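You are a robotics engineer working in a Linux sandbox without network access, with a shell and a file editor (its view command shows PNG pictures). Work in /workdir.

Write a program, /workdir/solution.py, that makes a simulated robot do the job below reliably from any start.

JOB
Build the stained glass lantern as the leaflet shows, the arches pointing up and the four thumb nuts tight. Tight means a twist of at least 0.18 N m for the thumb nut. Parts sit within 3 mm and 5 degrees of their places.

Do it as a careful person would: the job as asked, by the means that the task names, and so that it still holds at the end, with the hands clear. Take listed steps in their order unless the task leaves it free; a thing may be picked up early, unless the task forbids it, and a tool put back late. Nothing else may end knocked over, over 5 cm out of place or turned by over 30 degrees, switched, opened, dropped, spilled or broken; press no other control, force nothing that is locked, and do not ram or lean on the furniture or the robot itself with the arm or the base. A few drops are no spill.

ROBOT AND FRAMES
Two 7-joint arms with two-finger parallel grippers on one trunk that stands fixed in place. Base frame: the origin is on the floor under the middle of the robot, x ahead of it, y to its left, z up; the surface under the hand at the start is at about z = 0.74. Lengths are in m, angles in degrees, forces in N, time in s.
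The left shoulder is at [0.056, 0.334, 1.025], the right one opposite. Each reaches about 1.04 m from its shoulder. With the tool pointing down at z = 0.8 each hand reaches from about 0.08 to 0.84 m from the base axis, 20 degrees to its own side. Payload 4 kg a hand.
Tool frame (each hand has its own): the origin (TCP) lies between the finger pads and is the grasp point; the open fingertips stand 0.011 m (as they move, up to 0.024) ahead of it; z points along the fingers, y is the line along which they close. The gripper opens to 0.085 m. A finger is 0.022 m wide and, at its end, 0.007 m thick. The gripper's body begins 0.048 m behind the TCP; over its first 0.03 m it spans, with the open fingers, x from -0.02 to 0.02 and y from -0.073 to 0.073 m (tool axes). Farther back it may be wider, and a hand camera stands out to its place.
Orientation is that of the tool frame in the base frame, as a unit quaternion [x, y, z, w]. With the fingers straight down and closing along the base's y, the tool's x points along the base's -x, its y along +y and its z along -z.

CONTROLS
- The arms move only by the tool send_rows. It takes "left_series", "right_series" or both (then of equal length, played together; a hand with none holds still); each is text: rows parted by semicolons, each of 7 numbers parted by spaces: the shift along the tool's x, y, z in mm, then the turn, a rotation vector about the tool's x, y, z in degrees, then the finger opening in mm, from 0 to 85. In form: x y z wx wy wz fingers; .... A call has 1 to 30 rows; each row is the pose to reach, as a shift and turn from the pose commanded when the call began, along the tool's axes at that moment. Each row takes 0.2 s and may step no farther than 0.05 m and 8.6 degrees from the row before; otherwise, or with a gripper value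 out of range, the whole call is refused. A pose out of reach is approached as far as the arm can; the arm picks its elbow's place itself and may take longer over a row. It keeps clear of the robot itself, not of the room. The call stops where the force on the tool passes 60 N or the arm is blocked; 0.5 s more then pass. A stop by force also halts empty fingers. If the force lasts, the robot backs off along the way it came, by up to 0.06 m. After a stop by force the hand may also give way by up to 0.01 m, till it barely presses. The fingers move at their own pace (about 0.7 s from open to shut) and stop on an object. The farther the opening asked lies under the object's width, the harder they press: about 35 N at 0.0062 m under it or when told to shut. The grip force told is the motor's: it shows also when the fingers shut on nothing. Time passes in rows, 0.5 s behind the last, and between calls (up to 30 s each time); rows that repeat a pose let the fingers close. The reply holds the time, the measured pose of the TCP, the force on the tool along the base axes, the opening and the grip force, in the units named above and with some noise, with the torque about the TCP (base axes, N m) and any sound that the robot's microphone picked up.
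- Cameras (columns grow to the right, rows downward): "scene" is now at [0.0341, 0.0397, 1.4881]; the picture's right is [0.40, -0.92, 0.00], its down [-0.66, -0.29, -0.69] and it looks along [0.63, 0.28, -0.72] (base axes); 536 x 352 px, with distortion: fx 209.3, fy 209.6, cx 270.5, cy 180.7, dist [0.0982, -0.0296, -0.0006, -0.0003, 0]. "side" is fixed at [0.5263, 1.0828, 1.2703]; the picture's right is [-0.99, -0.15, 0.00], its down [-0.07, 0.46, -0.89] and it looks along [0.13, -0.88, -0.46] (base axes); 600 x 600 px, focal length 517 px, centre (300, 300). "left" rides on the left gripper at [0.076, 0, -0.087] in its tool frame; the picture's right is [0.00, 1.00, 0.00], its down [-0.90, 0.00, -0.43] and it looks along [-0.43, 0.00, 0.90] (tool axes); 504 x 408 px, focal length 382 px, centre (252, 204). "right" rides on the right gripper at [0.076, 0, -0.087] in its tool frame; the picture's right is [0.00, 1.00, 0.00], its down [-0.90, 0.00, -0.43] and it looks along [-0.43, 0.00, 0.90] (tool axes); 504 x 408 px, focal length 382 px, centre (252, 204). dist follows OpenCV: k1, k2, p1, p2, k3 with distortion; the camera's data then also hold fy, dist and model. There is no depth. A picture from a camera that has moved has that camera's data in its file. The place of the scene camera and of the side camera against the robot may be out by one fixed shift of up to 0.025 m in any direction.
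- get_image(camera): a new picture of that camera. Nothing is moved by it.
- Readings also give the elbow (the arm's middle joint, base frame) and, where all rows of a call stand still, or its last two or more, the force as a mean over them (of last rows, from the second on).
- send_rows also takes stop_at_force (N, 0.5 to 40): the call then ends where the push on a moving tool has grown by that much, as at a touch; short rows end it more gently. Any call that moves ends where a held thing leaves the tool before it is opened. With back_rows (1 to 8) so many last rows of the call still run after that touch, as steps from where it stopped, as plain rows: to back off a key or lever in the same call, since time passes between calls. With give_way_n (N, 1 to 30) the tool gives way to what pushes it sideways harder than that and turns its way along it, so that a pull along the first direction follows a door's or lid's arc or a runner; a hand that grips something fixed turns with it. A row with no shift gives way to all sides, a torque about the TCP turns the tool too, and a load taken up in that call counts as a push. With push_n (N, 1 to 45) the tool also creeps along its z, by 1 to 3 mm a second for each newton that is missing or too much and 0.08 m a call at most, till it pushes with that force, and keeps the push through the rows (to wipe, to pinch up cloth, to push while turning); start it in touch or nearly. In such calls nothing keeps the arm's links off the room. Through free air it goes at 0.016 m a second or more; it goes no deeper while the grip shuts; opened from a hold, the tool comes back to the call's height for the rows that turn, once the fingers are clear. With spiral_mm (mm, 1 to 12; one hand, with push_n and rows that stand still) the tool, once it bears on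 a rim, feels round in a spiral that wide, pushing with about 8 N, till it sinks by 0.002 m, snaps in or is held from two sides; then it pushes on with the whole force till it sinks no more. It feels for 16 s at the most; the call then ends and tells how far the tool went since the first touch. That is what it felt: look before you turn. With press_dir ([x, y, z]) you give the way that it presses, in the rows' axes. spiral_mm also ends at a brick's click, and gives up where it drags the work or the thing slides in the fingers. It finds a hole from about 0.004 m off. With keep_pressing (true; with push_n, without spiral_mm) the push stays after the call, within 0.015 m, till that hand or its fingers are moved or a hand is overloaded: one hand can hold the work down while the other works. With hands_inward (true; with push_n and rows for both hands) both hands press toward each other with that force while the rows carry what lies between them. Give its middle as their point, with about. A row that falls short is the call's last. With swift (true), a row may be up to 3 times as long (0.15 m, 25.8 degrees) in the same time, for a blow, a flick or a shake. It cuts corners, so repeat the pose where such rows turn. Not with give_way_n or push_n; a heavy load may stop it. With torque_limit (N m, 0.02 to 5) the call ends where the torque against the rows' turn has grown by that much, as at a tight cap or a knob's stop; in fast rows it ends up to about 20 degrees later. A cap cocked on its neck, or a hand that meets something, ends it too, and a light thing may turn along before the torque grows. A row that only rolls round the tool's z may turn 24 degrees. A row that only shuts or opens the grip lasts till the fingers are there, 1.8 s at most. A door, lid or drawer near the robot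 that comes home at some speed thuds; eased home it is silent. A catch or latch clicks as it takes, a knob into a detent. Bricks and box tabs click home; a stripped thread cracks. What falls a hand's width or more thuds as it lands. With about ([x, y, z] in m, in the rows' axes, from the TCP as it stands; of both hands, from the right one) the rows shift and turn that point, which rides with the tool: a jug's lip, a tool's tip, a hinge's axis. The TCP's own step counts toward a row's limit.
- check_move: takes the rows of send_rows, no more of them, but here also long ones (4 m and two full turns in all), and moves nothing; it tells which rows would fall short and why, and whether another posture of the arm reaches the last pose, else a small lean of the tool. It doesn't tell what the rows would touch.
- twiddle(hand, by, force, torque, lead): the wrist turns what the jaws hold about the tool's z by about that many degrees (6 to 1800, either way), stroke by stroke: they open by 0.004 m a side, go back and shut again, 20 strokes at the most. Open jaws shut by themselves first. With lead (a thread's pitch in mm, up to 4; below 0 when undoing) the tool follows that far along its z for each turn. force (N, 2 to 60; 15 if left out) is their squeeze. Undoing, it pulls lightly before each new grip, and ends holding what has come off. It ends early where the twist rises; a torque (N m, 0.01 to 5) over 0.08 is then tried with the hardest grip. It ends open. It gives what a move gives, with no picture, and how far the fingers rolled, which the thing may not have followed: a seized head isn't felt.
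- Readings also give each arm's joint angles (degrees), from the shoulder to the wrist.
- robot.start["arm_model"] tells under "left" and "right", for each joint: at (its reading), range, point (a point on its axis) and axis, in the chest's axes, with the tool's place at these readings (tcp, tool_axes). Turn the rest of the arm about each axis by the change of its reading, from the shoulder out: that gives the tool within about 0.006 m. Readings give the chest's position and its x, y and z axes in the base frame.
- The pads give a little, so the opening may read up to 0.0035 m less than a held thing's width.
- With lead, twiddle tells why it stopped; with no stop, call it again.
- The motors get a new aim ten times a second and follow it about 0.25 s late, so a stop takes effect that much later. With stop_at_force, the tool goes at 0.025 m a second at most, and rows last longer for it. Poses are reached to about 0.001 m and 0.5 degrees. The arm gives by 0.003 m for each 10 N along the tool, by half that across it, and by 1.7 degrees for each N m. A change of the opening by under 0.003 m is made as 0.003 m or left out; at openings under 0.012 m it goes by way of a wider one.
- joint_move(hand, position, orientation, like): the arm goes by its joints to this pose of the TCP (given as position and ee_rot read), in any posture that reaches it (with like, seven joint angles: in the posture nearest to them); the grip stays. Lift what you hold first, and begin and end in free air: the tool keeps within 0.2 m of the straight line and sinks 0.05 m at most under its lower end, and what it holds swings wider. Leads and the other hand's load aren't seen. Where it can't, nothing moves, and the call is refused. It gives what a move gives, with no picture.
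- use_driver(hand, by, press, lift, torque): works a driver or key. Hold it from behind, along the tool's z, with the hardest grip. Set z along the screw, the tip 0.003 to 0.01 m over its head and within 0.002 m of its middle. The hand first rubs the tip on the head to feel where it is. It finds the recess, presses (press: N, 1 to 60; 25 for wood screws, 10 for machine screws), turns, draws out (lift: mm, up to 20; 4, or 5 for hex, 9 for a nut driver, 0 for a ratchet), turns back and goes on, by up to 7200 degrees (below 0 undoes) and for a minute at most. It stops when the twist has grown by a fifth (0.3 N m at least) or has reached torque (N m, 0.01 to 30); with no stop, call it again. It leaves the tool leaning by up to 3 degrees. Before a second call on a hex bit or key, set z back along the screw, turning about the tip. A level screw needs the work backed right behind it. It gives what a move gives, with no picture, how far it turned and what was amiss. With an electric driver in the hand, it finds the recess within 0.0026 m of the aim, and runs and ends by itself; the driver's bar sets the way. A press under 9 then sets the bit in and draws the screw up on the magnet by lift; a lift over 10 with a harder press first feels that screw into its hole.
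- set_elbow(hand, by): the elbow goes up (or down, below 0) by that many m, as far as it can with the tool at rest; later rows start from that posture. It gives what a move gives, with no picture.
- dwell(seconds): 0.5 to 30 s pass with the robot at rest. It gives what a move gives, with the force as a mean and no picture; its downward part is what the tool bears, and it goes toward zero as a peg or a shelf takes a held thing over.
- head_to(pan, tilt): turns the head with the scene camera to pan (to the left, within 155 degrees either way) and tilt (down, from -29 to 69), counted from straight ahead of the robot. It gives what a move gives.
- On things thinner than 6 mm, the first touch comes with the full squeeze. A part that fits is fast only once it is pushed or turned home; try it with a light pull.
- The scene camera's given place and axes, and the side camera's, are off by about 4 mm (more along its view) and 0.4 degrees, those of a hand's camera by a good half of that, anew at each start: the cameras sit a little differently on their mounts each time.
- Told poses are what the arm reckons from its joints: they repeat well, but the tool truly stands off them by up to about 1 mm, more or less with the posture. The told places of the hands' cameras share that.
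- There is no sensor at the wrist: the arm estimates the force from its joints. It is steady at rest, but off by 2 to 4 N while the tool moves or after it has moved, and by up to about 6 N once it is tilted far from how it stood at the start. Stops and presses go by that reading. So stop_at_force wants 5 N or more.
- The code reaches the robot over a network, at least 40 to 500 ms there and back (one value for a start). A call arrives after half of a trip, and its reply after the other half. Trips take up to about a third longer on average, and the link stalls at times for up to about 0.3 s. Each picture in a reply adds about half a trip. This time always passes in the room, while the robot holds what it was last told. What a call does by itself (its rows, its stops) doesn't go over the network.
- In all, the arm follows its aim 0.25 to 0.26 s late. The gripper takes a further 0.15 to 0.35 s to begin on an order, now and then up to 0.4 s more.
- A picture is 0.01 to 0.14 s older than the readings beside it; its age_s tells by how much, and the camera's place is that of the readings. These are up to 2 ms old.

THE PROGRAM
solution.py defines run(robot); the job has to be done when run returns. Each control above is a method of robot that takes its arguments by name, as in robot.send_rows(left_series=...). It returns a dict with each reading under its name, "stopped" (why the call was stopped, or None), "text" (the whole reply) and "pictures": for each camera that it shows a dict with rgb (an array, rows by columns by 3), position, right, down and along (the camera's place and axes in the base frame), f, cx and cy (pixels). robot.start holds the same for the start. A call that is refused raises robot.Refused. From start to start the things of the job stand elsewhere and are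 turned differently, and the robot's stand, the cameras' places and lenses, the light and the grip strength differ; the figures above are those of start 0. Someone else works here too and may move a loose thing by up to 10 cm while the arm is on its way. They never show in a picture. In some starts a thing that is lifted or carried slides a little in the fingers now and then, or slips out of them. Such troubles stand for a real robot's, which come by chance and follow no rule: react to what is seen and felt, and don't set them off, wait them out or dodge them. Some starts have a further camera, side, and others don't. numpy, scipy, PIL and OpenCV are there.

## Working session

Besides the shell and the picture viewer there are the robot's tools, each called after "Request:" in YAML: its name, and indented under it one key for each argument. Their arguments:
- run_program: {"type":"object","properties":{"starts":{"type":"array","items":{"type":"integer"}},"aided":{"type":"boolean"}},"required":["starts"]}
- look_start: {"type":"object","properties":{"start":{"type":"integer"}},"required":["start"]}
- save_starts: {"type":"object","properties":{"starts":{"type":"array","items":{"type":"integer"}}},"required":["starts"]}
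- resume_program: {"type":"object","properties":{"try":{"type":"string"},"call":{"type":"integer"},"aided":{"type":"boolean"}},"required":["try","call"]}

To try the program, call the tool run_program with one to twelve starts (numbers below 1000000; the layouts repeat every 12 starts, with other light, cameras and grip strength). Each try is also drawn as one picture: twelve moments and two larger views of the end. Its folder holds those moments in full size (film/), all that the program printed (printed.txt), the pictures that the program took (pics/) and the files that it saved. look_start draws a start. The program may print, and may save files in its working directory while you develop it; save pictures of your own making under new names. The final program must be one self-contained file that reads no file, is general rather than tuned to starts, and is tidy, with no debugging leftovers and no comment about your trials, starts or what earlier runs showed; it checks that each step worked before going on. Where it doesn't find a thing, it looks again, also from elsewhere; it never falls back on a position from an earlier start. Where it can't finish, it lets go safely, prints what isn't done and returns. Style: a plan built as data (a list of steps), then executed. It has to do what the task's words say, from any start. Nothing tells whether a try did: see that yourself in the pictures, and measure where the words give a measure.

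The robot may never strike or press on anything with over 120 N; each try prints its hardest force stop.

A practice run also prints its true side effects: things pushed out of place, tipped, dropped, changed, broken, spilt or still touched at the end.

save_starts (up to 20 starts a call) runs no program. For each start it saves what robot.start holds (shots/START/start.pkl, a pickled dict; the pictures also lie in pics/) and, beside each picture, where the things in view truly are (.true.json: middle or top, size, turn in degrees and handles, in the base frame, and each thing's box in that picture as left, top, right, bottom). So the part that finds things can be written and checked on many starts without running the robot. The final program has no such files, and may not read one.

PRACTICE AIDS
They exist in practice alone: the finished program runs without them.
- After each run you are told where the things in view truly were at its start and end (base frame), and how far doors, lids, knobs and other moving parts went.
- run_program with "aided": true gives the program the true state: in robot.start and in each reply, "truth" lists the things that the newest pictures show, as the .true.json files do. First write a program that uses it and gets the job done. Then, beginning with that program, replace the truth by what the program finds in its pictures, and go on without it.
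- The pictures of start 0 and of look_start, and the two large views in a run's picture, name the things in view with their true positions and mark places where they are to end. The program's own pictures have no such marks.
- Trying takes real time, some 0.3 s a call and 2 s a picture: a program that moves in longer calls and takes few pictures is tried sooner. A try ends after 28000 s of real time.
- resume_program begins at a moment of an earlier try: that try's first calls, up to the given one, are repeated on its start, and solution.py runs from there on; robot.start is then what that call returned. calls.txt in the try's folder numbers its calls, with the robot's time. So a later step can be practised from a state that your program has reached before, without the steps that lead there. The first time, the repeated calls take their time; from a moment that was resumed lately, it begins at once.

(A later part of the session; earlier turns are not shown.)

```bash
cd /workdir && cat src/f_skills.py
```

```text
# ---------------------------------------------------------------- the work

SURVEY = [(480, 25, 0), (600, 33, 0), (720, 42, 0), (720, 42, 260), (600, 33, 260), (480, 25, 260)]
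ALL_ROUND = (-130, -65, 0, 65, 130)
SEARCH_PLACES = np.array(list(itertools.product((450, 640, 830), range(-380, 600, 190))), float)
BUILDING_REACH, PANE_REACH = 630.0, 705.0
NUT_TORQUE, THREAD_PITCH = 0.28, 1.0
SNUG, SLID = (0.8, 0.6, 2, 0.3, 2, 0.3), (1.0, 0.6, 10, 1, 6, 3)


class Builder:
    def __init__(self, robot, seats):
        self.rig, self.bench = Rig(robot), Bench(seats)
        self.lost, self.tightened = [], []
        self.front_known = False

    @property
    def base(self):
        return self.bench.base

    @property
    def loaded_arm(self):
        return next((arm for arm in self.rig.arms if arm.load), None)

    def nearest_arm(self, place):
        return min(self.rig.arms, key=lambda arm: arm.distance(place))

    # ------------------------------------------------------------ getting about

    def survey(self):
        """Pictures of the whole table, from both hands at once."""
        views = []
        for x, tilt, sideways in SURVEY:
            goals = {arm: tool_pose((x, 260 * arm.side - 40 + sideways, 1090), 180, -tilt) for arm in self.rig.arms}
            if self.rig.play({arm: arm.route([goal, goal]) for arm, goal in goals.items()}):
                raise Trouble("an arm was stopped above the table")
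            views += [arm.look() for arm in self.rig.arms]
        return views

    def park(self, arm):
        place = (400, 520 * arm.side, 1100)
        if norm(arm.aim[:3, 3] - place) > 20:
            self.arch(arm, tool_pose(place, 180))

    def travel(self, arm, goal):
        if not self.rig.other(arm).load:
            self.park(self.rig.other(arm))
        self.arch(arm, goal)

    def arch(self, arm, goal):
        """Goes up, across and down, high enough to clear everything."""
        hand, obstacles = Hand(max(arm.gap, arm.opening), arm.load, arm.grip), self.bench.obstacles(arm.load)
        for height in np.arange(TABLE + 128, TABLE + 300, 10):
            ends = [arm.within_reach(shift(z=max(height - hand.lowest(pose), 0)) @ pose, 6) for pose in (arm.aim, goal)]
            if not any(hand.meets(pose, obstacles, 10) for pose in ends[:1] + arm.line(*ends, step=20)):
                break
        arm.go(*ends, goal)
        arm.check_load()

    def view_of(self, arm, place, roll=0.0, height=220.0, slant=0.35):
        """A slanting view of a place on the table; with no roll the camera looks back toward the robot."""
        yaw = arm.bearing(place) + 180 + roll
        self.travel(arm, arm.within_reach(tool_pose((*place[:2], TABLE + height), yaw) @ shift(x=slant * height - 20)))
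        return arm.look()

    def look_round(self, place, height):
        arm = self.loaded_arm or min(self.rig.arms, key=lambda arm: arm.distance(place) - 400 * arm.calibrated)
        rolls = ALL_ROUND if arm.roll(arm.aim) < 0 else ALL_ROUND[::-1]
        return [self.view_of(arm, place, roll, height) for roll in rolls]

    # ------------------------------------------------------------ getting ready

    def take_stock(self):
        self.bench.take_stock(self.survey())

    def bring_base_within_reach(self):
        """Draws the base over the table, if it stands too far off for the hands to turn all its nuts."""
        base = self.base
        if self.nearest_arm(base.place).distance(base.place) < BUILDING_REACH:
            return
        paths = base.place[:2] + (SPOTS - base.place[:2])[:, None] * np.linspace(0.2, 1, 9)[:, None]
        loose = [thing for thing in self.bench.things if thing.kind in (NUT, CANDLE, ROOF, CROWN)]
        room, room_if_cleared = (self.bench.room_for(base, spared)(paths).min(1) for spared in ([], loose))
        beyond = np.min([arm.distance(SPOTS) for arm in self.rig.arms], axis=0) - (BUILDING_REACH - 12)
        cost = (np.linalg.norm(SPOTS - base.place[:2], axis=1) + 20 * np.maximum(beyond, 0)
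                + 5 * np.maximum(18 - room, 0) + 400 * (room < 7) + 1e6 * (room_if_cleared < 7))
        way = np.append(SPOTS[cost.argmin()] - base.place[:2], 0)
        swept = np.vstack([base.points(), base.points() + way])
        for thing in sorted(loose, key=lambda thing: not self.is_held(thing)):
            while self.is_held(thing) or inside(thing.points(), [hull(swept)], 5).any():
                self.set_down(self.loaded_arm or self.pick_up(thing), [swept])
                self.find_lost()
        goal = base.place + way
        self.draw(base, way)
        if norm(base.place - goal) > 12:
            raise Trouble("the base did not follow the hand")

    def study_base(self, arm=None):
        """Looks at the base from all round, which shows the errors of the camera and where the plaque is."""
        arm = arm or self.nearest_arm(self.base.place)
        views, sightings = [], []
        for roll in ALL_ROUND:
            views.append(self.view_of(arm, self.base.place, roll))
            self.relocate(self.base, views[-1])
            sightings.append(self.base.place)
        calibrate(arm, views, sightings, self.base, self.bench.pieces)
        self.front_known = self.front_known or self.bench.face_front(views)
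        for roll in (-138, 138, -90, 90, 0):
            if not self.front_known:
                views.append(self.view_of(arm, self.base.place, roll, slant=1.0))
                self.front_known = self.bench.face_front(views)
        if not self.front_known:
            raise Trouble("the plaque on the base cannot be seen")

    def study_rack(self):
        rack = self.bench.all_of(RACK)[0]
        arm = self.nearest_arm(rack.place)
        views = [self.view_of(arm, rack.place)]
        self.relocate(rack, views[0])
        views += [self.view_of(arm, rack.place, roll) for roll in (-135, 135)]
        if fit(rack, views, self.bench.pieces) < 0.5:
            raise Trouble("the pane rack has moved")
        self.bench.name_panes(views)
        for pane in rack.riders:
            self.bench.tell_top_from_bottom(pane, views)

    # ------------------------------------------------------------ finding things again

    def is_held(self, thing):
        return any(arm.load is thing for arm in self.rig.arms)

    def miss(self, thing, trouble):
        """Notes that a thing has to be sought before the step begins anew."""
        self.lost.append(thing)
        raise Trouble(trouble)

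    def relocate(self, thing, view, least=0.5):
        """Finds a thing in a view, near where it was."""
        carrier, others = self.bench.carrier(thing), self.bench.pieces
        start, held = carrier.pose, self.is_held(thing)
        spread = (2, 2, 2, 1, 1, 1) if held else (5, 5, 1.5, 0, 0, 5)
        if fit(carrier, [view], others, spread, shift(*carrier.middle), (12, 8, 5, 3, 2, 1.5)) < least:
            carrier.move_to(start)
            if not held:
                self.miss(carrier, f"the {carrier.name} is not where it was")
        if not held:
            carrier.move_to(shift(z=start[2, 3] - carrier.place[2]) @ carrier.pose)
        if thing is not carrier and fit(thing, [view], others, (1, 1, 0.3, 1.5, 1.5, 2), widths=(5, 3, 2, 1.5)) < 0.3:
            self.miss(thing, f"the {thing.name} is not where it was")

    def find_again(self, thing):
        """Seeks a thing round the place where it was last known to be, and then all over the table."""
        last = thing.middle[:2]
        for place in [last, *sorted(SEARCH_PLACES, key=lambda place: norm(place - last))]:
            views = self.look_round(place, 330)
            if thing.kind in (BASE, RACK, HOLDER):
                if self.bench.seek(thing, Chart(views, place - 240, place + 240)):
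                    return
            elif self.bench.search(thing, views) and self.bench.search(thing, self.look_round(thing.middle, 225)):
                return
        raise DeadEnd(f"the {thing.name} was not found")

    def free_hands(self):
        """Draws back the hands that hold nothing, or no longer hold what they did."""
        for arm in self.rig.arms:
            arm.aim = arm.pose
            if arm.load and not arm.holds():
                arm.load.move_to(arm.pose @ inverse(arm.grip))
                self.lost.append(arm.load)
                self.let_go(arm)
            elif not arm.load and Hand(arm.gap).lowest(arm.aim) < TABLE + 200:
                self.withdraw(arm)

    def find_lost(self):
        while self.lost:
            if not self.is_held(self.lost[0]):
                self.find_again(self.lost[0])
            self.lost = [thing for thing in self.lost if thing is not self.lost[0]]

    # ------------------------------------------------------------ taking and setting down

    def take(self, thing, hold):
        arm = hold.arm
        arm.opening = 85.0
        for distance in (130, 45):
            (self.travel if distance == 130 else Arm.creep)(arm, arm.within_reach(backed(hold.grasp(thing), distance), 5))
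            self.relocate(thing, arm.look())
        self.bench.failed_grasps.append(hold.grasp(thing))
        arm.set_opening(open_width(hold.width))
        arm.creep(backed(hold.grasp(thing), 42), hold.grasp(thing))
        arm.set_opening(0.0)
        x, _, z = moved(inverse(hold.grasp(thing)), arm.pose[:3, 3])
        arm.hold, arm.grip = hold, hold.grip @ shift(x, 0, z)
        if not arm.holds():
            arm.set_opening(open_width(hold.width))
            self.miss(thing, f"the fingers missed the {thing.name}")
        self.bench.failed_grasps.pop()
        arm.load = thing

    def lift(self, thing, hold):
        """Takes a thing and lifts it, along its axis if it may stand in a slot. Tells which arm has it."""
        self.take(thing, hold)
        self.bench.put(thing)
        arm = hold.arm
        pose = arm.aim @ inverse(arm.grip)
        arm.go(shift(*20 * (pose[:3, 2] if lean_of(pose) < 15 else UP)) @ arm.aim, step=8.0)
        arm.check_load()
        return arm

    def pick_up(self, thing):
        """Lifts a thing in any hold, to be set down better or handed over."""
        hold = Planner(self.bench, thing).hold_to_move(self.rig.arms)
        if not hold:
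            raise DeadEnd(f"no hand can get at the {thing.name}")
        for arm in self.rig.arms:
            if not arm.calibrated and (thing.kind is PANE or arm is hold.arm and hold.lean is None):
                self.study_base(arm)
        return self.lift(thing, hold)

    def see_load(self, arm, view):
        """Finds how the load sits in the fingers, where it may have slid down or swung."""
        thing, others = arm.load, self.bench.pieces
        frame = view.tool @ turn(y=np.degrees(np.arctan2(-view.tool[2, 0], -view.tool[2, 2])))
        start = thing.pose
        support = fit(thing, [view], others, SNUG, frame, (8, 5, 3, 2, 1.5, 1.5))
        if support < 0.85:
            snug, thing.pose = thing.pose if support > 0.35 else start, start
            guesses = [(0, 0, depth, 0, swing, 0) for depth in range(0, 31, 5) for swing in (0, -7, 7, -14, 14, -22, 22)]
            if best_fit(thing, [view], others, guesses, spread=SLID, frame=frame,
                        widths=(12, 8, 5, 3, 2, 1.5)) < max(support + 0.12, 0.5):
                thing.pose = snug
        arm.grip = inverse(thing.pose) @ view.tool

    def let_go(self, arm):
        arm.set_opening(open_width(arm.hold.width - 6))
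        arm.load = None
        self.withdraw(arm)

    def withdraw(self, arm):
        arm.go(arm.within_reach(backed(arm.aim, 45), 5), step=10.0)
        arm.opening = 85.0
        arm.go(arm.within_reach(backed(arm.aim, 57), 5))

    def set_down(self, arm, kept_free=()):
        """Sets the load down in a roomy place: upright if the hold allows it, or else lying handier."""
        thing = arm.load
        for _ in range(3):
            rest = Planner(self.bench, thing).resting_place(arm, self.nearest_arm(self.base.place), kept_free)
            if rest is None:
                raise DeadEnd(f"there is no way to set the {thing.name} down")
            self.travel(arm, shift(z=28) @ rest @ arm.grip)
            self.see_load(arm, arm.look())
            if alike(thing.kind, thing.pose, shift(z=28) @ rest, 6, 4):
                break
        arm.creep(shift(z=20) @ rest @ arm.grip)
        arm.lower(22, step=1.5)
        thing.move_to(rest)
        self.let_go(arm)
        if lean_of(rest) > 1:
            self.lost.append(thing)

    def hand_over(self, giver, seat):
        """The other hand takes the load over, in a better hold."""
        thing, planner = giver.load, Planner(self.bench, giver.load)
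        hold = planner.hold_to_take_over(giver, self.rig.other(giver), seat)
        if not hold:
            raise DeadEnd(f"the other hand cannot take the {thing.name} over")
        self.travel(giver, planner.meeting(replace(giver.hold, grip=giver.grip), hold)[1] @ giver.grip)
        self.see_load(giver, giver.look())
        if planner.meeting(replace(giver.hold, grip=giver.grip), hold)[0] == np.inf:
            return
        self.bench.things.append(Thing(Kind("hand", hand_shape(giver.gap), 360), giver.pose))
        try:
            self.take(thing, hold)
        except Trouble:
            hold.arm.aim = hold.arm.pose
            self.withdraw(hold.arm)
            raise
        finally:
            self.bench.things.pop()
        self.let_go(giver)

    def draw(self, handle, way):
        """Grips the handle and draws it over the table, with whatever it stands in."""
        carrier = self.bench.carrier(handle)
        hold = Planner(self.bench, handle).hold_to_draw(self.rig.arms, way)
        if not hold:
            raise DeadEnd(f"the {carrier.name} is out of reach")
        arm = hold.arm
        self.take(handle, hold)
        self.lost.append(carrier)
        try:
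            arm.go(shift(*way) @ arm.aim, step=4.0, stop_at_force=35)
        finally:
            carrier.move_to(shift(*(arm.pose @ inverse(arm.grip))[:2, 3] - handle.place[:2]) @ carrier.pose)
            self.let_go(arm)
        self.find_lost()

    # ------------------------------------------------------------ mounting

    def pick_for(self, seat):
        """Lifts a part for the seat, if possible in a hold that will do for mounting it. A fallen part comes first."""
        spare = [piece for piece in self.bench.pieces if piece.name == seat.part and piece not in self.base.riders]
        arm = self.nearest_arm(self.base.place)
        spare.sort(key=lambda piece: (lean_of(piece.pose) < 7, arm.distance(piece.place)))
        for thing in spare:
            planner = Planner(self.bench, thing)
            hold = planner.hold_to_mount(self.rig.arms, seat)
            if hold:
                if not hold.arm.calibrated:
                    self.study_base(hold.arm)
                if thing.kind is CROWN:
                    self.sight_rods(hold.arm, shift(z=seat.drop + 22) @ seat.pose @ hold.spin @ hold.grip)
                self.lift(thing, hold)
                return
            if lean_of(thing.pose) > 7 and planner.hold_to_move(self.rig.arms):
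                self.pick_up(thing)
                return
        thing = spare[0]
        arm, rack = self.nearest_arm(thing.place), self.bench.carrier(thing)
        if rack.kind is RACK and arm.distance(thing.place) > PANE_REACH - 10:
            length = np.clip(arm.distance(thing.place) - PANE_REACH, 10, 45)
            self.draw(min(rack.riders, key=lambda pane: arm.distance(pane.place)),
                      turn(z=arm.bearing(thing.place))[:3, 0] * -length)
        else:
            self.pick_up(thing)

    def fetch(self, seat):
        """Gets a part for the seat into a hold that will do for mounting it. Tells which arm has it."""
        for _ in range(10):
            arm = self.loaded_arm
            if not arm:
                self.pick_for(seat)
            elif arm.hold.spin is not None:
                return arm
            elif arm.load.kind is PANE:
                self.hand_over(arm, seat)
            else:
                self.set_down(arm)
                self.find_lost()
        raise DeadEnd(f"no arm can bring the {seat.part} to its place")

    def sight_rods(self, arm, tool):
        """The crown plate will hide the base, so the empty hand measures it first from the same place."""
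        self.travel(arm, arm.within_reach(self.base.pose @ tool, 5))
        view = arm.look()
        self.relocate(self.base, view)
        self.see_base(view)

    def see_base(self, view):
        self.base.move_to(standing(self.base, TABLE))
        fit(self.base, [view], self.bench.pieces, (2, 2, 0.7, 0, 0, 1), widths=(6, 3, 2, 1.5))

    def entry(self, view, kind, pose, height):
        """Where a part must be at this height above its seat; a pane goes by the grooves, for the posts have play."""
        goal = self.base.pose @ shift(z=height) @ pose
        if kind is not PANE:
            return goal
        grooves = []
        for side in (-1, 1):
            groove = moved(self.base.pose @ pose, (40 * side, 0, POST_TOP - PLATE_TOP))
            post = min(self.bench.all_of(POST), key=lambda post: norm(moved(post.pose, POST_LENGTH * UP) - groove))
            upright = self.base.pose @ placed(*moved(pose, (ROD_SPACING * side, 0, -POCKET_DEPTH)))
            post.move_to(upright)
            fit(post, [view], self.bench.pieces, (0.5, 0.5, 0.5, 0.1, 0.1, 3), upright @ shift(z=POST_LENGTH), (4, 3, 2, 1.5))
            grooves.append(moved(post.pose @ inverse(upright), groove))
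        return placed(*np.mean(grooves, axis=0)[:2], goal[2, 3], heading(grooves[1] - grooves[0]))

    def align(self, arm, pose, height):
        """Brings the load above its seat, till a picture shows the seat where it should be."""
        arm.creep(self.base.pose @ shift(z=height + 6) @ pose @ arm.grip)
        for attempt in range(6):
            view = arm.look()
            if arm.load.kind is not CROWN:
                self.see_base(view)
            goal = self.entry(view, arm.load.kind, pose, height)
            error = inverse(arm.load.pose) @ goal
            square = norm(turn_of(error)[:2]) < 0.6 and abs(turn_of(error)[2]) < 0.4
            if square and norm(error[:2, 3]) < 0.3 + 0.08 * attempt and abs(error[2, 3]) < 1.2:
                return
            correction = shift(*goal[:3, 3] - arm.load.place) if square else goal @ inverse(arm.load.pose)
            arm.go(shift(z=5) @ correction @ arm.aim, correction @ arm.aim, step=6.0, free=False)

    def check_hold(self, arm, seat, view):
        """A part that has slid too far in the fingers has to be taken anew."""
        self.see_load(arm, view)
        thing, slide = arm.load, arm.hold.grip @ inverse(arm.grip)
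        tool = self.base.pose @ seat.pose @ arm.hold.spin @ arm.grip
        if (arm.spare_reach(shift(z=seat.drop + 3) @ tool) < 2 or arm.bend(tool) > 115
                or Hand(arm.gap).meets(tool, self.bench.obstacles(thing), -1)
                or thing.kind is NUT and not alike(NUT, slide, np.eye(4), 5, 3)):
            arm.hold.spin = None
            raise Trouble(f"the {thing.name} has slid too far in the fingers")

    def insert(self, arm, seat):
        kind, pose, drop = arm.load.kind, seat.pose @ arm.hold.spin, seat.drop
        above = max(drop + 22, ROD_TOP + 15 - pose[2, 3])
        beside = shift(*pose[:2, 3] * (1.3 if kind in (POST, PANE) else 0), above) @ pose
        self.travel(arm, arm.within_reach(self.base.pose @ beside @ arm.grip, 5))
        view = arm.look()
        self.check_hold(arm, seat, view)
        if kind is not CROWN:
            self.relocate(self.base, view, 0.3)
        arm.go(*[arm.within_reach(self.base.pose @ way @ arm.grip, 5) for way in (beside, shift(z=above) @ pose)], step=20.0)
        self.align(arm, pose, drop + 3)
        start, left = arm.aim, (inverse(self.base.pose @ pose) @ arm.load.pose)[2, 3]
        left -= arm.lower(min(11, left + 1))
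        if kind is not NUT:
            if left > drop - 3.5:
                left -= arm.feel_for_hole()
            for force in (12, 18, 24):
                if 1 < left < drop - 1.5:
                    left -= arm.lower(left + 1, step=4.0, force=force)
        if left > (drop + 1.5 if kind is NUT else min(drop - 3.5, 12)):
            arm.go(start, step=8.0)
            raise Trouble(f"the {arm.load.name} does not go in")

    def screw_on(self, arm):
        for _ in range(5):
            stopped = self.rig.call("twiddle", hand=arm.name, by=1800, force=15, torque=NUT_TORQUE, lead=THREAD_PITCH)
            arm.aim = arm.pose
            if stopped:
                break
        if "torque" not in (stopped or ""):
            raise Trouble("a thumb nut does not get tight")
        self.tightened.append(arm.load)

    def inspect(self, arm, thing, pose):
        """Checks in a picture that the part sits in its seat."""
        view = arm.look()
        self.see_base(view)
        support = fit(thing, [view], self.bench.pieces, (0.8, 0.8, 3, 1, 1, 2), widths=(8, 5, 3, 2, 1.5))
        if support < (0.72 if thing.kind is PANE else 0.5) or not alike(thing.kind, thing.pose, self.base.pose @ pose, 2.8, 3):
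            self.miss(thing, f"the {thing.name} is not seen in its seat")
        thing.move_to(self.base.pose @ pose)

    def mount(self, seat):
        """Puts a part into its seat, unless one has found its way there; a nut is then made tight."""
        goal = self.base.pose @ seat.pose
        thing = next((rider for rider in self.base.riders if norm(rider.place - goal[:3, 3]) < 10), None)
        if not thing:
            arm = self.fetch(seat)
            thing = arm.load
            self.insert(arm, seat)
        elif thing.kind is NUT and not (thing in self.tightened and alike(NUT, thing.pose, goal, 2.5, 3)):
            planner = Planner(self.bench, thing)
            hold = planner.best_hold(planner.top_holds(self.rig.arms, (0,)))
            if not hold:
                raise DeadEnd("no hand can get at a loose thumb nut")
            self.take(thing, hold)
            arm = hold.arm
        else:
            return
        if thing.kind is NUT:
            self.screw_on(arm)
        self.let_go(arm)
        self.bench.put(thing, self.base)
        thing.move_to(self.base.pose @ seat.pose)
        self.inspect(arm, thing, seat.pose)

    def finish(self):
        """Sets down what a hand may still hold, and takes the hands away."""
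        self.free_hands()
        if self.loaded_arm:
            self.set_down(self.loaded_arm)
        for arm in self.rig.arms:
            self.park(arm)
```

```bash
cd /workdir && cat src/e_bench.py src/e_holds.py src/g_plan.py
```

```text
# ---------------------------------------------------------------- what stands on the table

KIT = [(BASE, 1), (RACK, 1), (HOLDER, 1), (CROWN, 1), (ROOF, 1), (CANDLE, 1), (NUT, 4)]
TABLE_AREA = (260, -620), (1160, 780)
SPOTS = np.mgrid[300:860:8, -500:620:8].reshape(2, -1).T.astype(float)
LEAST_MERIT = 0.72


def standing(thing, height=None):
    """The pose of the thing if it stood quite upright."""
    return placed(*thing.place[:2], thing.place[2] if height is None else height, swing_and_yaw(thing.pose)[1])


def settle(thing):
    """Takes the small errors out of the pose of a thing that rests on something."""
    if not thing.kind.period:
        thing.pose = placed(*thing.place, heading(thing.pose[:3, 2])) @ turn(y=lean_of(thing.pose))
    for axis in np.vstack([thing.pose[:3, :3].T, -thing.pose[:3, :3].T]):
        if angle_between(axis, UP) < 3:
            thing.pose = turned_about(thing.pose, thing.middle, np.degrees(np.cross(axis, UP)))
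    if thing.lowest < TABLE + 3:
        thing.pose = shift(z=TABLE - thing.lowest) @ thing.pose


def upside_down(thing):
    return Thing(thing.kind, turned_about(thing.pose, thing.middle, 180 * thing.pose[:3, 0]))


class Bench:
    """The things on the table as they were last seen."""

    def __init__(self, seats):
        self.seats = seats
        self.things, self.failed_grasps = [], []
        self.chart, self.bare = None, None

    @property
    def base(self):
        return self.all_of(BASE)[0]

    @property
    def pieces(self):
        return [piece for thing in self.things for piece in thing.pieces]

    def all_of(self, kind):
        return [piece for piece in self.pieces if piece.kind is kind]

    def carrier(self, piece):
        return next(thing for thing in self.things if piece in thing.pieces)

    def put(self, piece, carrier=None):
        """Notes that the piece now rides on the carrier, or on nothing."""
        former = self.carrier(piece)
        (self.things if former is piece else former.riders).remove(piece)
        (carrier.riders if carrier else self.things).append(piece)

    def obstacles(self, *spared):
        spared = [piece for thing in spared if thing for piece in thing.pieces]
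        return np.vstack([moved(piece.pose, piece.kind.shape.skin) for piece in self.pieces if piece not in spared])

    def homes(self, thing):
        """The free slots and seats that the thing fits, each with its carrier."""
        homes = [(carrier.pose @ slot, carrier) for carrier in self.things for kind, slot in carrier.kind.slots
                 if kind is thing.kind]
        homes += [(self.base.pose @ seat.pose, self.base) for seat in self.seats if seat.part == thing.name]
        return [(pose, carrier) for pose, carrier in homes
                if not any(rider is not thing and norm(rider.middle - Thing(thing.kind, pose).middle) < 12
                           for rider in carrier.riders)]

    def is_home(self, thing, pose, carrier):
        if carrier is not self.base:
            return alike(thing.kind, thing.pose, pose, 6, 8)
        return any(alike(thing.kind, thing.pose, shift(z=height) @ pose, 2.5, 3)
                   for height in ((0, 2, 4, 6) if thing.kind is NUT else (0,)))

    def seek(self, thing, chart, count=5):
        """Moves an upright thing to where the chart shows it best. Tells whether it was found."""
        others = [piece for piece in self.pieces if piece not in thing.pieces]
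        taken = np.zeros(chart.size[::-1], bool)
        for other in others:
            taken |= chart.footprint(other.points())
        start, best, best_pose = thing.pose, 0.0, thing.pose
        for score, pose in chart.candidates(thing, thing.kind.period, 40):
            column, row = np.int32((pose[:2, 3] - chart.low) / chart.CELL + 0.5)
            if taken[row, column] or count == 0:
                continue
            count -= 1
            thing.move_to(pose)
            views = sorted(chart.views, key=lambda view: -len(view.edges_of(thing, others)))[:2]
            support = max(fit(thing, [view], others, (4, 4, 2, 0, 0, 4)) for view in views[::-1])
            if support > 0.45 and support * score > best:
                best, best_pose = support * score, standing(thing, start[2, 3])
        yaw = swing_and_yaw(inverse(start) @ best_pose)[1]
        thing.move_to(best_pose @ turn(z=wrapped(yaw, thing.kind.period or 360) - yaw))
        return best > 0

    def take_stock(self, views):
        """Looks for all that is still missing from the kit."""
        self.chart = Chart(views, *TABLE_AREA)
        for kind, count in KIT:
            while len(self.all_of(kind)) < count:
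                thing = new_thing(kind)
                if not self.seek(thing, self.chart):
                    raise Trouble(f"no {kind.name} was found")
                self.things.append(thing)
        self.bare = cv2.medianBlur(np.uint8(self.chart.bare()), 9) > 0
        for thing in self.things:
            self.bare |= cv2.dilate(np.uint8(self.chart.footprint(thing.points())), np.ones((25, 25))) > 0

    def refresh(self, views, others):
        """Betters the places of those of the other things that the views show well."""
        for thing in self.things:
            start = thing.pose
            if thing in others and lean_of(start) < 1 and fit(thing, views, others, (2, 2, 0, 0, 0, 2)) < 0.6:
                thing.move_to(start)

    def search(self, thing, views):
        """Moves a part to the pose, any way up, that best explains what no other thing does. Tells if it was found."""
        others = [piece for piece in self.pieces if piece is not thing]
        self.refresh(views, others)
        edges = edges_in_space(views, others)
        edges = edges[self.chart.read(self.bare, edges) > 0.5]
        if len(edges) < 20:
            return False
        matcher, homes = Matcher(thing.kind, edges), self.homes(thing)
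        solids, found = [planes for other in others for planes in other.solids()], []
        for pose in [pose for pose, _ in homes] + [thing.pose] + matcher.likely_poses(12):
            trial = Thing(thing.kind, pose)
            support = fit(trial, views, others, (4, 4, 4, 8, 8, 8), shift(*trial.middle), (4, 2.5, 1.5, 1.5))
            home = next((carrier for pose, carrier in homes if self.is_home(trial, pose, carrier)), None)
            doubt = -0.15 if home else (3 * inside(trial.points(), solids, -4).mean() + (trial.lowest < TABLE - 4)
                                        + 1 - self.chart.read(self.bare, trial.points()).mean())
            if thing.kind is PANE:
                scores = colour_scores(trial, views, [trial, *others])
                doubt += scores.max() - scores[list(PANE_COLOURS).index(thing.name)]
            found.append((support + matcher.rating(trial.pose) - doubt, trial.pose, home))
        merit, pose, home = max(found, key=lambda item: item[0])
        if merit < LEAST_MERIT:
            return False
        thing.pose = pose
        self.put(thing, home)
        if not home:
            self.tell_top_from_bottom(thing, views)
            settle(thing)
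        return True

    def tell_top_from_bottom(self, thing, views):
        """Some parts have the same outline either way up; unless their marks say otherwise, they stand upright."""
        if thing.kind in (PANE, CANDLE, POST):
            others = [piece for piece in self.pieces if piece is not thing]
            score = {PANE: arch_score, CANDLE: wick_score}.get(thing.kind, lambda *_: 0)
            thing.pose = max(thing, upside_down(thing),
                             key=lambda way: score(way, views, [way, *others]) + 0.01 * way.pose[2, 2]).pose

    def name_panes(self, views):
        panes = self.all_of(PANE)
        scores = np.array([colour_scores(pane, views, self.pieces) for pane in panes])
        if not scores.any(axis=1).all():
            raise Trouble("the colour of a pane cannot be seen")
        for pane, index in zip(panes, linear_sum_assignment(scores, maximize=True)[1]):
            pane.name = list(PANE_COLOURS)[index]

    def face_front(self, views):
        """Turns the frame of the base so that its brass plaque lies toward -y. Tells whether that was seen."""
        base = self.base

        def warmth(pose, xs):
            points = moved(pose, [(x, -67.8, z) for x in xs for z in (8, 10, 12)])
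            colours = np.vstack([np.empty((0, 3))] + [view.colour_at(points, self.pieces, base) for view in views
                                                      if moved(inverse(pose), view.eye)[1] < -100])
            return np.mean(colours[:, 0] - colours[:, 2]) if len(colours) else np.nan

        poses = [base.pose @ turn(z=yaw) for yaw in range(0, 360, 90)]
        brass = np.nan_to_num([warmth(pose, range(-18, 19, 3)) - warmth(pose, (-54, -48, -42, 42, 48, 54)) for pose in poses])
        base.pose = poses[int(brass.argmax())]
        return brass.max() - np.sort(brass)[-2] > 0.08

    def room_for(self, thing, spared=(), kept_free=()):
        """A map of how much room the thing would have round it at each place on the table."""
        chart, blocked = self.chart, ~self.bare
        for points in [other.points() for other in self.things if other not in (thing, *spared)] + list(kept_free):
            blocked |= chart.footprint(points)
        own = chart.footprint(thing.points()[:, :2] - thing.place[:2] + chart.low + 60 * chart.CELL, (121, 121))
        free = cv2.filter2D(np.float32(blocked), -1, np.float32(own)) < 0.5
        room = cv2.distanceTransform(np.uint8(free), cv2.DIST_L2, 5) * chart.CELL
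        return lambda places: chart.read(room, places)


# ---------------------------------------------------------------- choosing a hold

TILTS = (0, 10, 20, 30, 40, 50)
ROUND = (0, 20, 160, 180, 200, 340)
ALONG_PANE = [(0, z) for z in range(14, 91, 19)]
ROUND_PANE = [(x, z) for x in (-25, 0, 25) for z in (14, 52, 90) if x or z != 52]

# Grips for parts that have fallen over: the width, the turns about the part's axis, the spots (x, z) to aim at,
# the angles from its top, and how far the fingertips pass the spot.
SIDE_GRIPS = {
    POST: [(20, (0, 90, 180, 270), [(0, z) for z in range(15, 96, 16)], range(45, 136, 15), (8, 2))],
    CANDLE: [(38, ROUND, [(0, 24), (0, 34)], range(45, 181, 15), (14, 8))],
    NUT: [(25.4, ROUND, [(0, 6)], range(60, 181, 8), (9, 6, 4))],
    ROOF: [(18, ROUND, [(0, 61)], range(60, 141, 8), (8, 5, 2))],
    PANE: [(4, (0, 180), ROUND_PANE, range(0, 181, 15), (10,)),
           (78.5, (90, 270), ALONG_PANE, range(50, 131, 20), (8,)),
           (78.5, (90, 270), ALONG_PANE, (90,), (1.7,)),
           (78.5, (90, 270), ALONG_PANE, (80, 100), (-0.25,)),
           (78.5, (90, 270), ALONG_PANE, (70, 110), (-2.2,))],
}
MEETING_PLACE = (520, 0, 990)


class Hand:
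    """The room that the hand takes, with what it carries."""

    def __init__(self, gap, load=None, grip=None):
        self.solids, self.corners = hand_shape(gap).solids, hand_shape(gap).corners
        if load:
            self.solids = self.solids + Thing(load.kind, inverse(grip)).solids()
            self.corners = np.vstack([self.corners, moved(inverse(grip), load.kind.shape.corners)])

    def lowest(self, pose):
        return moved(pose, self.corners)[:, 2].min()

    def meets(self, pose, obstacles, margin):
        local = moved(inverse(pose), obstacles)
        near = np.all((local > self.corners.min(0) - margin) & (local < self.corners.max(0) + margin), axis=1)
        return inside(local[near], self.solids, margin).any()


@dataclass(eq=False)
class Hold:
    arm: Arm
    width: float
    grip: np.ndarray            # the tool in the frame of the thing
    effort: float = 0.0
    lean: float = None          # of an upright thing, once the fingers have straightened it
    spin: np.ndarray = None     # how the thing is turned in its seat; None if it cannot be mounted in this hold

    def grasp(self, thing):
        if self.lean is None:
            return thing.pose @ self.grip
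        return standing(thing) @ turned_about(self.grip, 8 * UP, (self.lean, 0, 0))


def open_width(width):
    return min(width + 18, 85)


def backed(pose, distance):
    return pose @ shift(z=-distance)


def top_grip(kind, yaw, tilt):
    """The pose of the tool in the frame of a thing that it holds from above, with the hand tilted toward yaw."""
    corner_drop = 11 * np.sin(np.radians(tilt))
    tips = turn(z=yaw) @ shift(-(12 - corner_drop) * np.tan(np.radians(tilt)), 0, kind.tip_height + corner_drop)
    return tips @ tool_pose((0, 0, 0), 0, -tilt) @ shift(z=-tip_lead(kind.width))


@lru_cache(maxsize=None)
def side_grips(kind):
    """The width, pose and effort of each grip for a part that has fallen over."""
    grips = []
    for width, *choices in SIDE_GRIPS.get(kind, ()):
        for yaw, (x, z), angle, depth, camera_side in itertools.product(*choices, (1, -1)):
            grip = (turn(z=yaw) @ shift(x, 0, z) @ turn(y=camera_side * angle) @ DOWNWARD
                    @ shift(z=depth - tip_lead(width)))
            if not Hand(width + 4).meets(grip, kind.shape.skin, 0.5):
                grips.append((width, grip, 2 + max(8 - depth, 0) / 4 + (z / 60 if kind is PANE else 0)))
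    return grips


def cheapest(options, *costs):
    """The least sum of the costs and the option that has it. A cost is only worked out while its option can win."""
    heap = [(0.0, 0, i, option) for i, option in enumerate(options)]
    while heap:
        total, stage, i, option = heapq.heappop(heap)
        if stage == len(costs):
            return total, option
        total += costs[stage](option)
        if total < np.inf:
            heapq.heappush(heap, (total, stage + 1, i, option))
    return np.inf, None


def strain(arm, pose, rise):
    """How awkward a pose is for an arm that must also lift from it; endless if it cannot be done."""
    if pose[2, 2] > -np.cos(np.radians(68)) or arm.spare_reach(shift(z=rise) @ pose) < 7:
        return np.inf
    spare, roll, bend = arm.spare_reach(shift(z=rise) @ pose), abs(arm.roll(pose)), arm.bend(pose)
    if roll > 140 or bend > 110:
        return np.inf
    return (roll / 110) ** 2 + max(30 - spare, 0) / 15 + max(bend - 100, 0) / 10


def stance(thing, width, grip):
    """The cost and pose of the best way to set a thing on the table from a grip: upright, or else lying."""
    kind = thing.kind
    square = turn(z=90 - heading(grip[:3, 1]))
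    leans = [(lean / 20, lean) for lean in np.arange(0, kind.rises_from + 1, 4)]
    leans += [(6 + abs(extra) / 6, kind.lies_at + extra) for extra in (-24, -12, 0, 12, 24)]
    options = []
    for (cost, lean), side in itertools.product(leans, (1, -1)):
        pose = turn(y=side * lean) @ square
        pose = shift(z=TABLE - Thing(kind, pose).lowest) @ pose
        tilt = lean_of(pose @ grip @ DOWNWARD)
        if tilt < 55 and Hand(width).lowest(pose @ grip) > TABLE:
            options.append((cost + tilt / 40, pose))
    return min(options, key=lambda option: option[0], default=(np.inf, None))


class Planner:
    """Chooses how the hands take one thing and where they bring it."""

    def __init__(self, bench, thing):
        self.bench, self.thing, self.obstacles = bench, thing, bench.obstacles(thing)

    def top_holds(self, arms, tilts=TILTS, in_the_air=False):
        kind = self.thing.kind
        leans = (None,) if in_the_air or lean_of(self.thing.pose) > 7 else kind.leans
        return [Hold(arm, kind.width, top_grip(kind, yaw, tilt), tilt / 15 + abs(lean or 0) / 4, lean)
                for arm, yaw, tilt, lean in itertools.product(arms, np.arange(0, 360, kind.grip_period), tilts, leans)]

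    def side_holds(self, arms):
        return [Hold(arm, *grip) for arm in arms for grip in side_grips(self.thing.kind)]

    def crowding(self, width, pose, obstacles=None, margins=(1, 4, 8)):
        """How near the open hand comes to the obstacles on its way to a pose; endless if it meets one."""
        hand, obstacles = Hand(open_width(width)), self.obstacles if obstacles is None else obstacles
        if any(hand.meets(backed(pose, margins[0] + back), obstacles, margins[0]) for back in (0, 30, 70, 120)):
            return np.inf
        return sum(0.7 * hand.meets(backed(pose, margin), obstacles, margin) for margin in margins[1:])

    def best_hold(self, holds, *further_costs):
        """The hold that is easiest to take, all costs counted, or None."""
        def reach(hold):
            grasp = hold.grasp(self.thing)
            if Hand(hold.width).lowest(grasp) < TABLE:
                return np.inf
            failures = sum(alike(BASE, grasp, failed, 60, 25) and grasp[:3, 0] @ failed[:3, 0] > 0.9
                           for failed in self.bench.failed_grasps)
            return (hold.effort + strain(hold.arm, grasp, 20) + (not hold.arm.calibrated) + 3 * failures
                    + max(lean_of(grasp @ DOWNWARD) - 45, 0) / 4)

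        return cheapest(holds, reach, lambda hold: self.crowding(hold.width, hold.grasp(self.thing)), *further_costs)[1]

    def mounting(self, arm, grip, seat):
        """The cost of the easiest way to lower the thing into its seat in this grip, and its spin in the seat."""
        kind, pose = self.thing.kind, self.bench.base.pose @ seat.pose
        return cheapest([turn(z=spin) for spin in range(0, 360, kind.period or 15)],
                        lambda spin: strain(arm, pose @ spin @ grip, seat.drop + 8),
                        lambda spin: self.crowding(kind.width, pose @ spin @ grip))

    def hold_to_mount(self, arms, seat):
        holds = self.top_holds(arms, (0,) if self.thing.kind is NUT else TILTS)
        hold = self.best_hold(holds, lambda hold: self.mounting(hold.arm, hold.grip, seat)[0])
        return hold and replace(hold, spin=self.mounting(hold.arm, hold.grip, seat)[1])

    def hold_to_draw(self, arms, way):
        """The fingers keep a thing best if they close along the way that it is drawn."""
        return self.best_hold(self.top_holds(arms),
                              lambda hold: strain(hold.arm, shift(*way) @ hold.grasp(self.thing), 0),
                              lambda hold: 6 * (1 - abs(hold.grasp(self.thing)[:3, 1] @ unit(way))))

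    def hold_to_move(self, arms):
        """Any hold in which the thing can be lifted, to be set down better or handed over."""
        return self.best_hold(self.top_holds(arms) + self.side_holds(arms) * bool(lean_of(self.thing.pose) > 7),
                              lambda hold: 0 if self.thing.kind is PANE else stance(self.thing, hold.width, hold.grip)[0])

    def resting_place(self, arm, builder, kept_free=()):
        """Where the arm sets down what it holds: in a roomy place within easy reach of the builder arm, or None."""
        thing, pose = self.thing, stance(self.thing, arm.hold.width, arm.grip)[1]
        if pose is None:
            return None
        room, distance = self.bench.room_for(thing, kept_free=kept_free)(SPOTS), builder.distance(SPOTS)
        costs = (np.linalg.norm(SPOTS - thing.place[:2], axis=1) / 150 + np.maximum(70 - room, 0) / 15
                 + np.maximum(np.abs(distance - 520) - 90, 0) / 15 + np.maximum(arm.distance(SPOTS) - 760, 0) / 15)
        options = [(costs[i], placed(*SPOTS[i], 0, yaw) @ pose) for i in np.argsort(costs + 1e3 * (room < 15))[:600:12]
                   for yaw in range(0, 360, 15) if room[i] >= 15]
        if thing.kind is PANE and lean_of(pose) < 45:
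            options = [(0, slot @ turn(z=spin)) for slot, carrier in self.bench.homes(thing) if carrier.kind is RACK
                       for spin in (0, 180)]

        def awkwardness(rest):
            along_reach = abs(rest[:3, 2] @ turn(z=builder.bearing(rest[:3, 3]))[:3, 0])
            return strain(arm, rest @ arm.grip, 30) + 4 * along_reach * (lean_of(rest) > 60)

        option = cheapest(options, lambda option: option[0], lambda option: awkwardness(option[1]),
                          lambda option: self.crowding(arm.hold.width, option[1] @ arm.grip, margins=(1, 10, 25)))[1]
        return option and option[1]

    def meeting(self, giver, taker):
        """The cost and the pose of the thing for passing it from one hold to another, the hands forming a V."""
        ways = giver.grip[:3, 2], taker.grip[:3, 2]
        if not 40 < angle_between(*ways) < 132:
            return np.inf, None
        down, across = unit(ways[0] + ways[1]), unit(ways[0] - ways[1]) * giver.arm.side
        upright = np.eye(4)
        upright[:3, :3] = np.cross(across, down), -across, -down
        upright = upright @ shift(*-Thing(self.thing.kind, np.eye(4)).middle)
        poses = [placed(*MEETING_PLACE, yaw) @ turn(x=roll) @ turn(y=-pitch) @ upright
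                 for yaw, roll, pitch in itertools.product((0, -30, 30), (0, -15, 15), (0, 20))]
        cost, pose = cheapest(poses, *(lambda pose, hold=hold: strain(hold.arm, pose @ hold.grip, 0)
                                       + (lean_of(pose @ hold.grip @ DOWNWARD) / 60) ** 2 for hold in (giver, taker)))
        for moving, still in ((taker, giver), (giver, taker)):
            if cost < np.inf:
                cost += self.crowding(moving.width, moving.grip, moved(still.grip, hand_shape(still.width).skin), (6, 14, 25))
        return cost, pose

    def hold_to_take_over(self, giver, taker, seat):
        """A hold for the taker in which it can mount the thing, or else from which the giver can take it back."""
        def finals(arm):
            holds = self.top_holds([arm], in_the_air=True)
            endings = [self.mounting(arm, hold.grip, seat) for hold in holds]
            return [replace(hold, effort=hold.effort + cost, spin=spin)
                    for hold, (cost, spin) in zip(holds, endings) if cost < np.inf]

        def best_after(hold, holds, *further_costs):
            return cheapest(holds, lambda other: other.effort, lambda other: self.meeting(hold, other)[0], *further_costs)

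        present, returns = replace(giver.hold, grip=giver.grip), finals(giver)
        return (best_after(present, finals(taker))[1]
                or best_after(present, self.side_holds([taker]), lambda hold: min(best_after(hold, returns)[0], 20))[1])


# ---------------------------------------------------------------- the plan

@dataclass(frozen=True, eq=False)
class Seat:
    """Where a part sits on the base. It goes there straight down, and meets its guides when it is drop above."""
    part: str
    pose: np.ndarray
    drop: float


@dataclass(frozen=True)
class Step:
    text: str
    action: callable
    arguments: tuple = ()


# The parts in the order of the leaflet, in the frame of the base: its plaque marks the front, toward -y.
SEATS = [
    Seat("candle", shift(z=PLATE_TOP), 9),
    *[Seat("post", shift(x, y, POST_FOOT), ROD_TOP - POST_FOOT) for x, y in CORNERS],
    Seat("green pane", placed(0, ROD_SPACING, PLATE_TOP, 0), POST_TOP - PLATE_TOP),
    Seat("yellow pane", placed(-ROD_SPACING, 0, PLATE_TOP, 90), POST_TOP - PLATE_TOP),
    Seat("red pane", placed(ROD_SPACING, 0, PLATE_TOP, 90), POST_TOP - PLATE_TOP),
    Seat("blue pane", placed(0, -ROD_SPACING, PLATE_TOP, 0), POST_TOP - PLATE_TOP),
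    Seat("crown plate", shift(z=POST_TOP), ROD_TOP - POST_TOP),
    *[Seat("thumb nut", shift(x, y, CROWN_TOP), ROD_TOP - CROWN_TOP) for x, y in CORNERS],
    Seat("roof", shift(z=POST_TOP + COLLAR_TOP - 8), 8),
]

PLAN = [
    Step("find the kit", Builder.take_stock),
    Step("bring the base within reach", Builder.bring_base_within_reach),
    Step("find the front of the base", Builder.study_base),
    Step("tell the panes apart", Builder.study_rack),
    *[Step(f"mount a {seat.part}", Builder.mount, (seat,)) for seat in SEATS],
]

TRIES = 8


def attempt(builder, step):
    """Does one step, anew after each trouble. Tells whether it was done."""
    for tried in range(TRIES):
        try:
            if tried:
                builder.free_hands()
                builder.find_lost()
            step.action(builder, *step.arguments)
            return True
        except Trouble as trouble:
            print(f"Trying to {step.text}: {trouble}.")
            if isinstance(trouble, DeadEnd):
                break
    return False


def run(robot):
    builder = Builder(robot, SEATS)
    undone = list(itertools.dropwhile(lambda step: attempt(builder, step), PLAN))
    attempt(builder, Step("take the hands away", Builder.finish))
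    print("Not done: " + "; ".join(step.text for step in undone) + "." if undone else "The lantern is built.")
```

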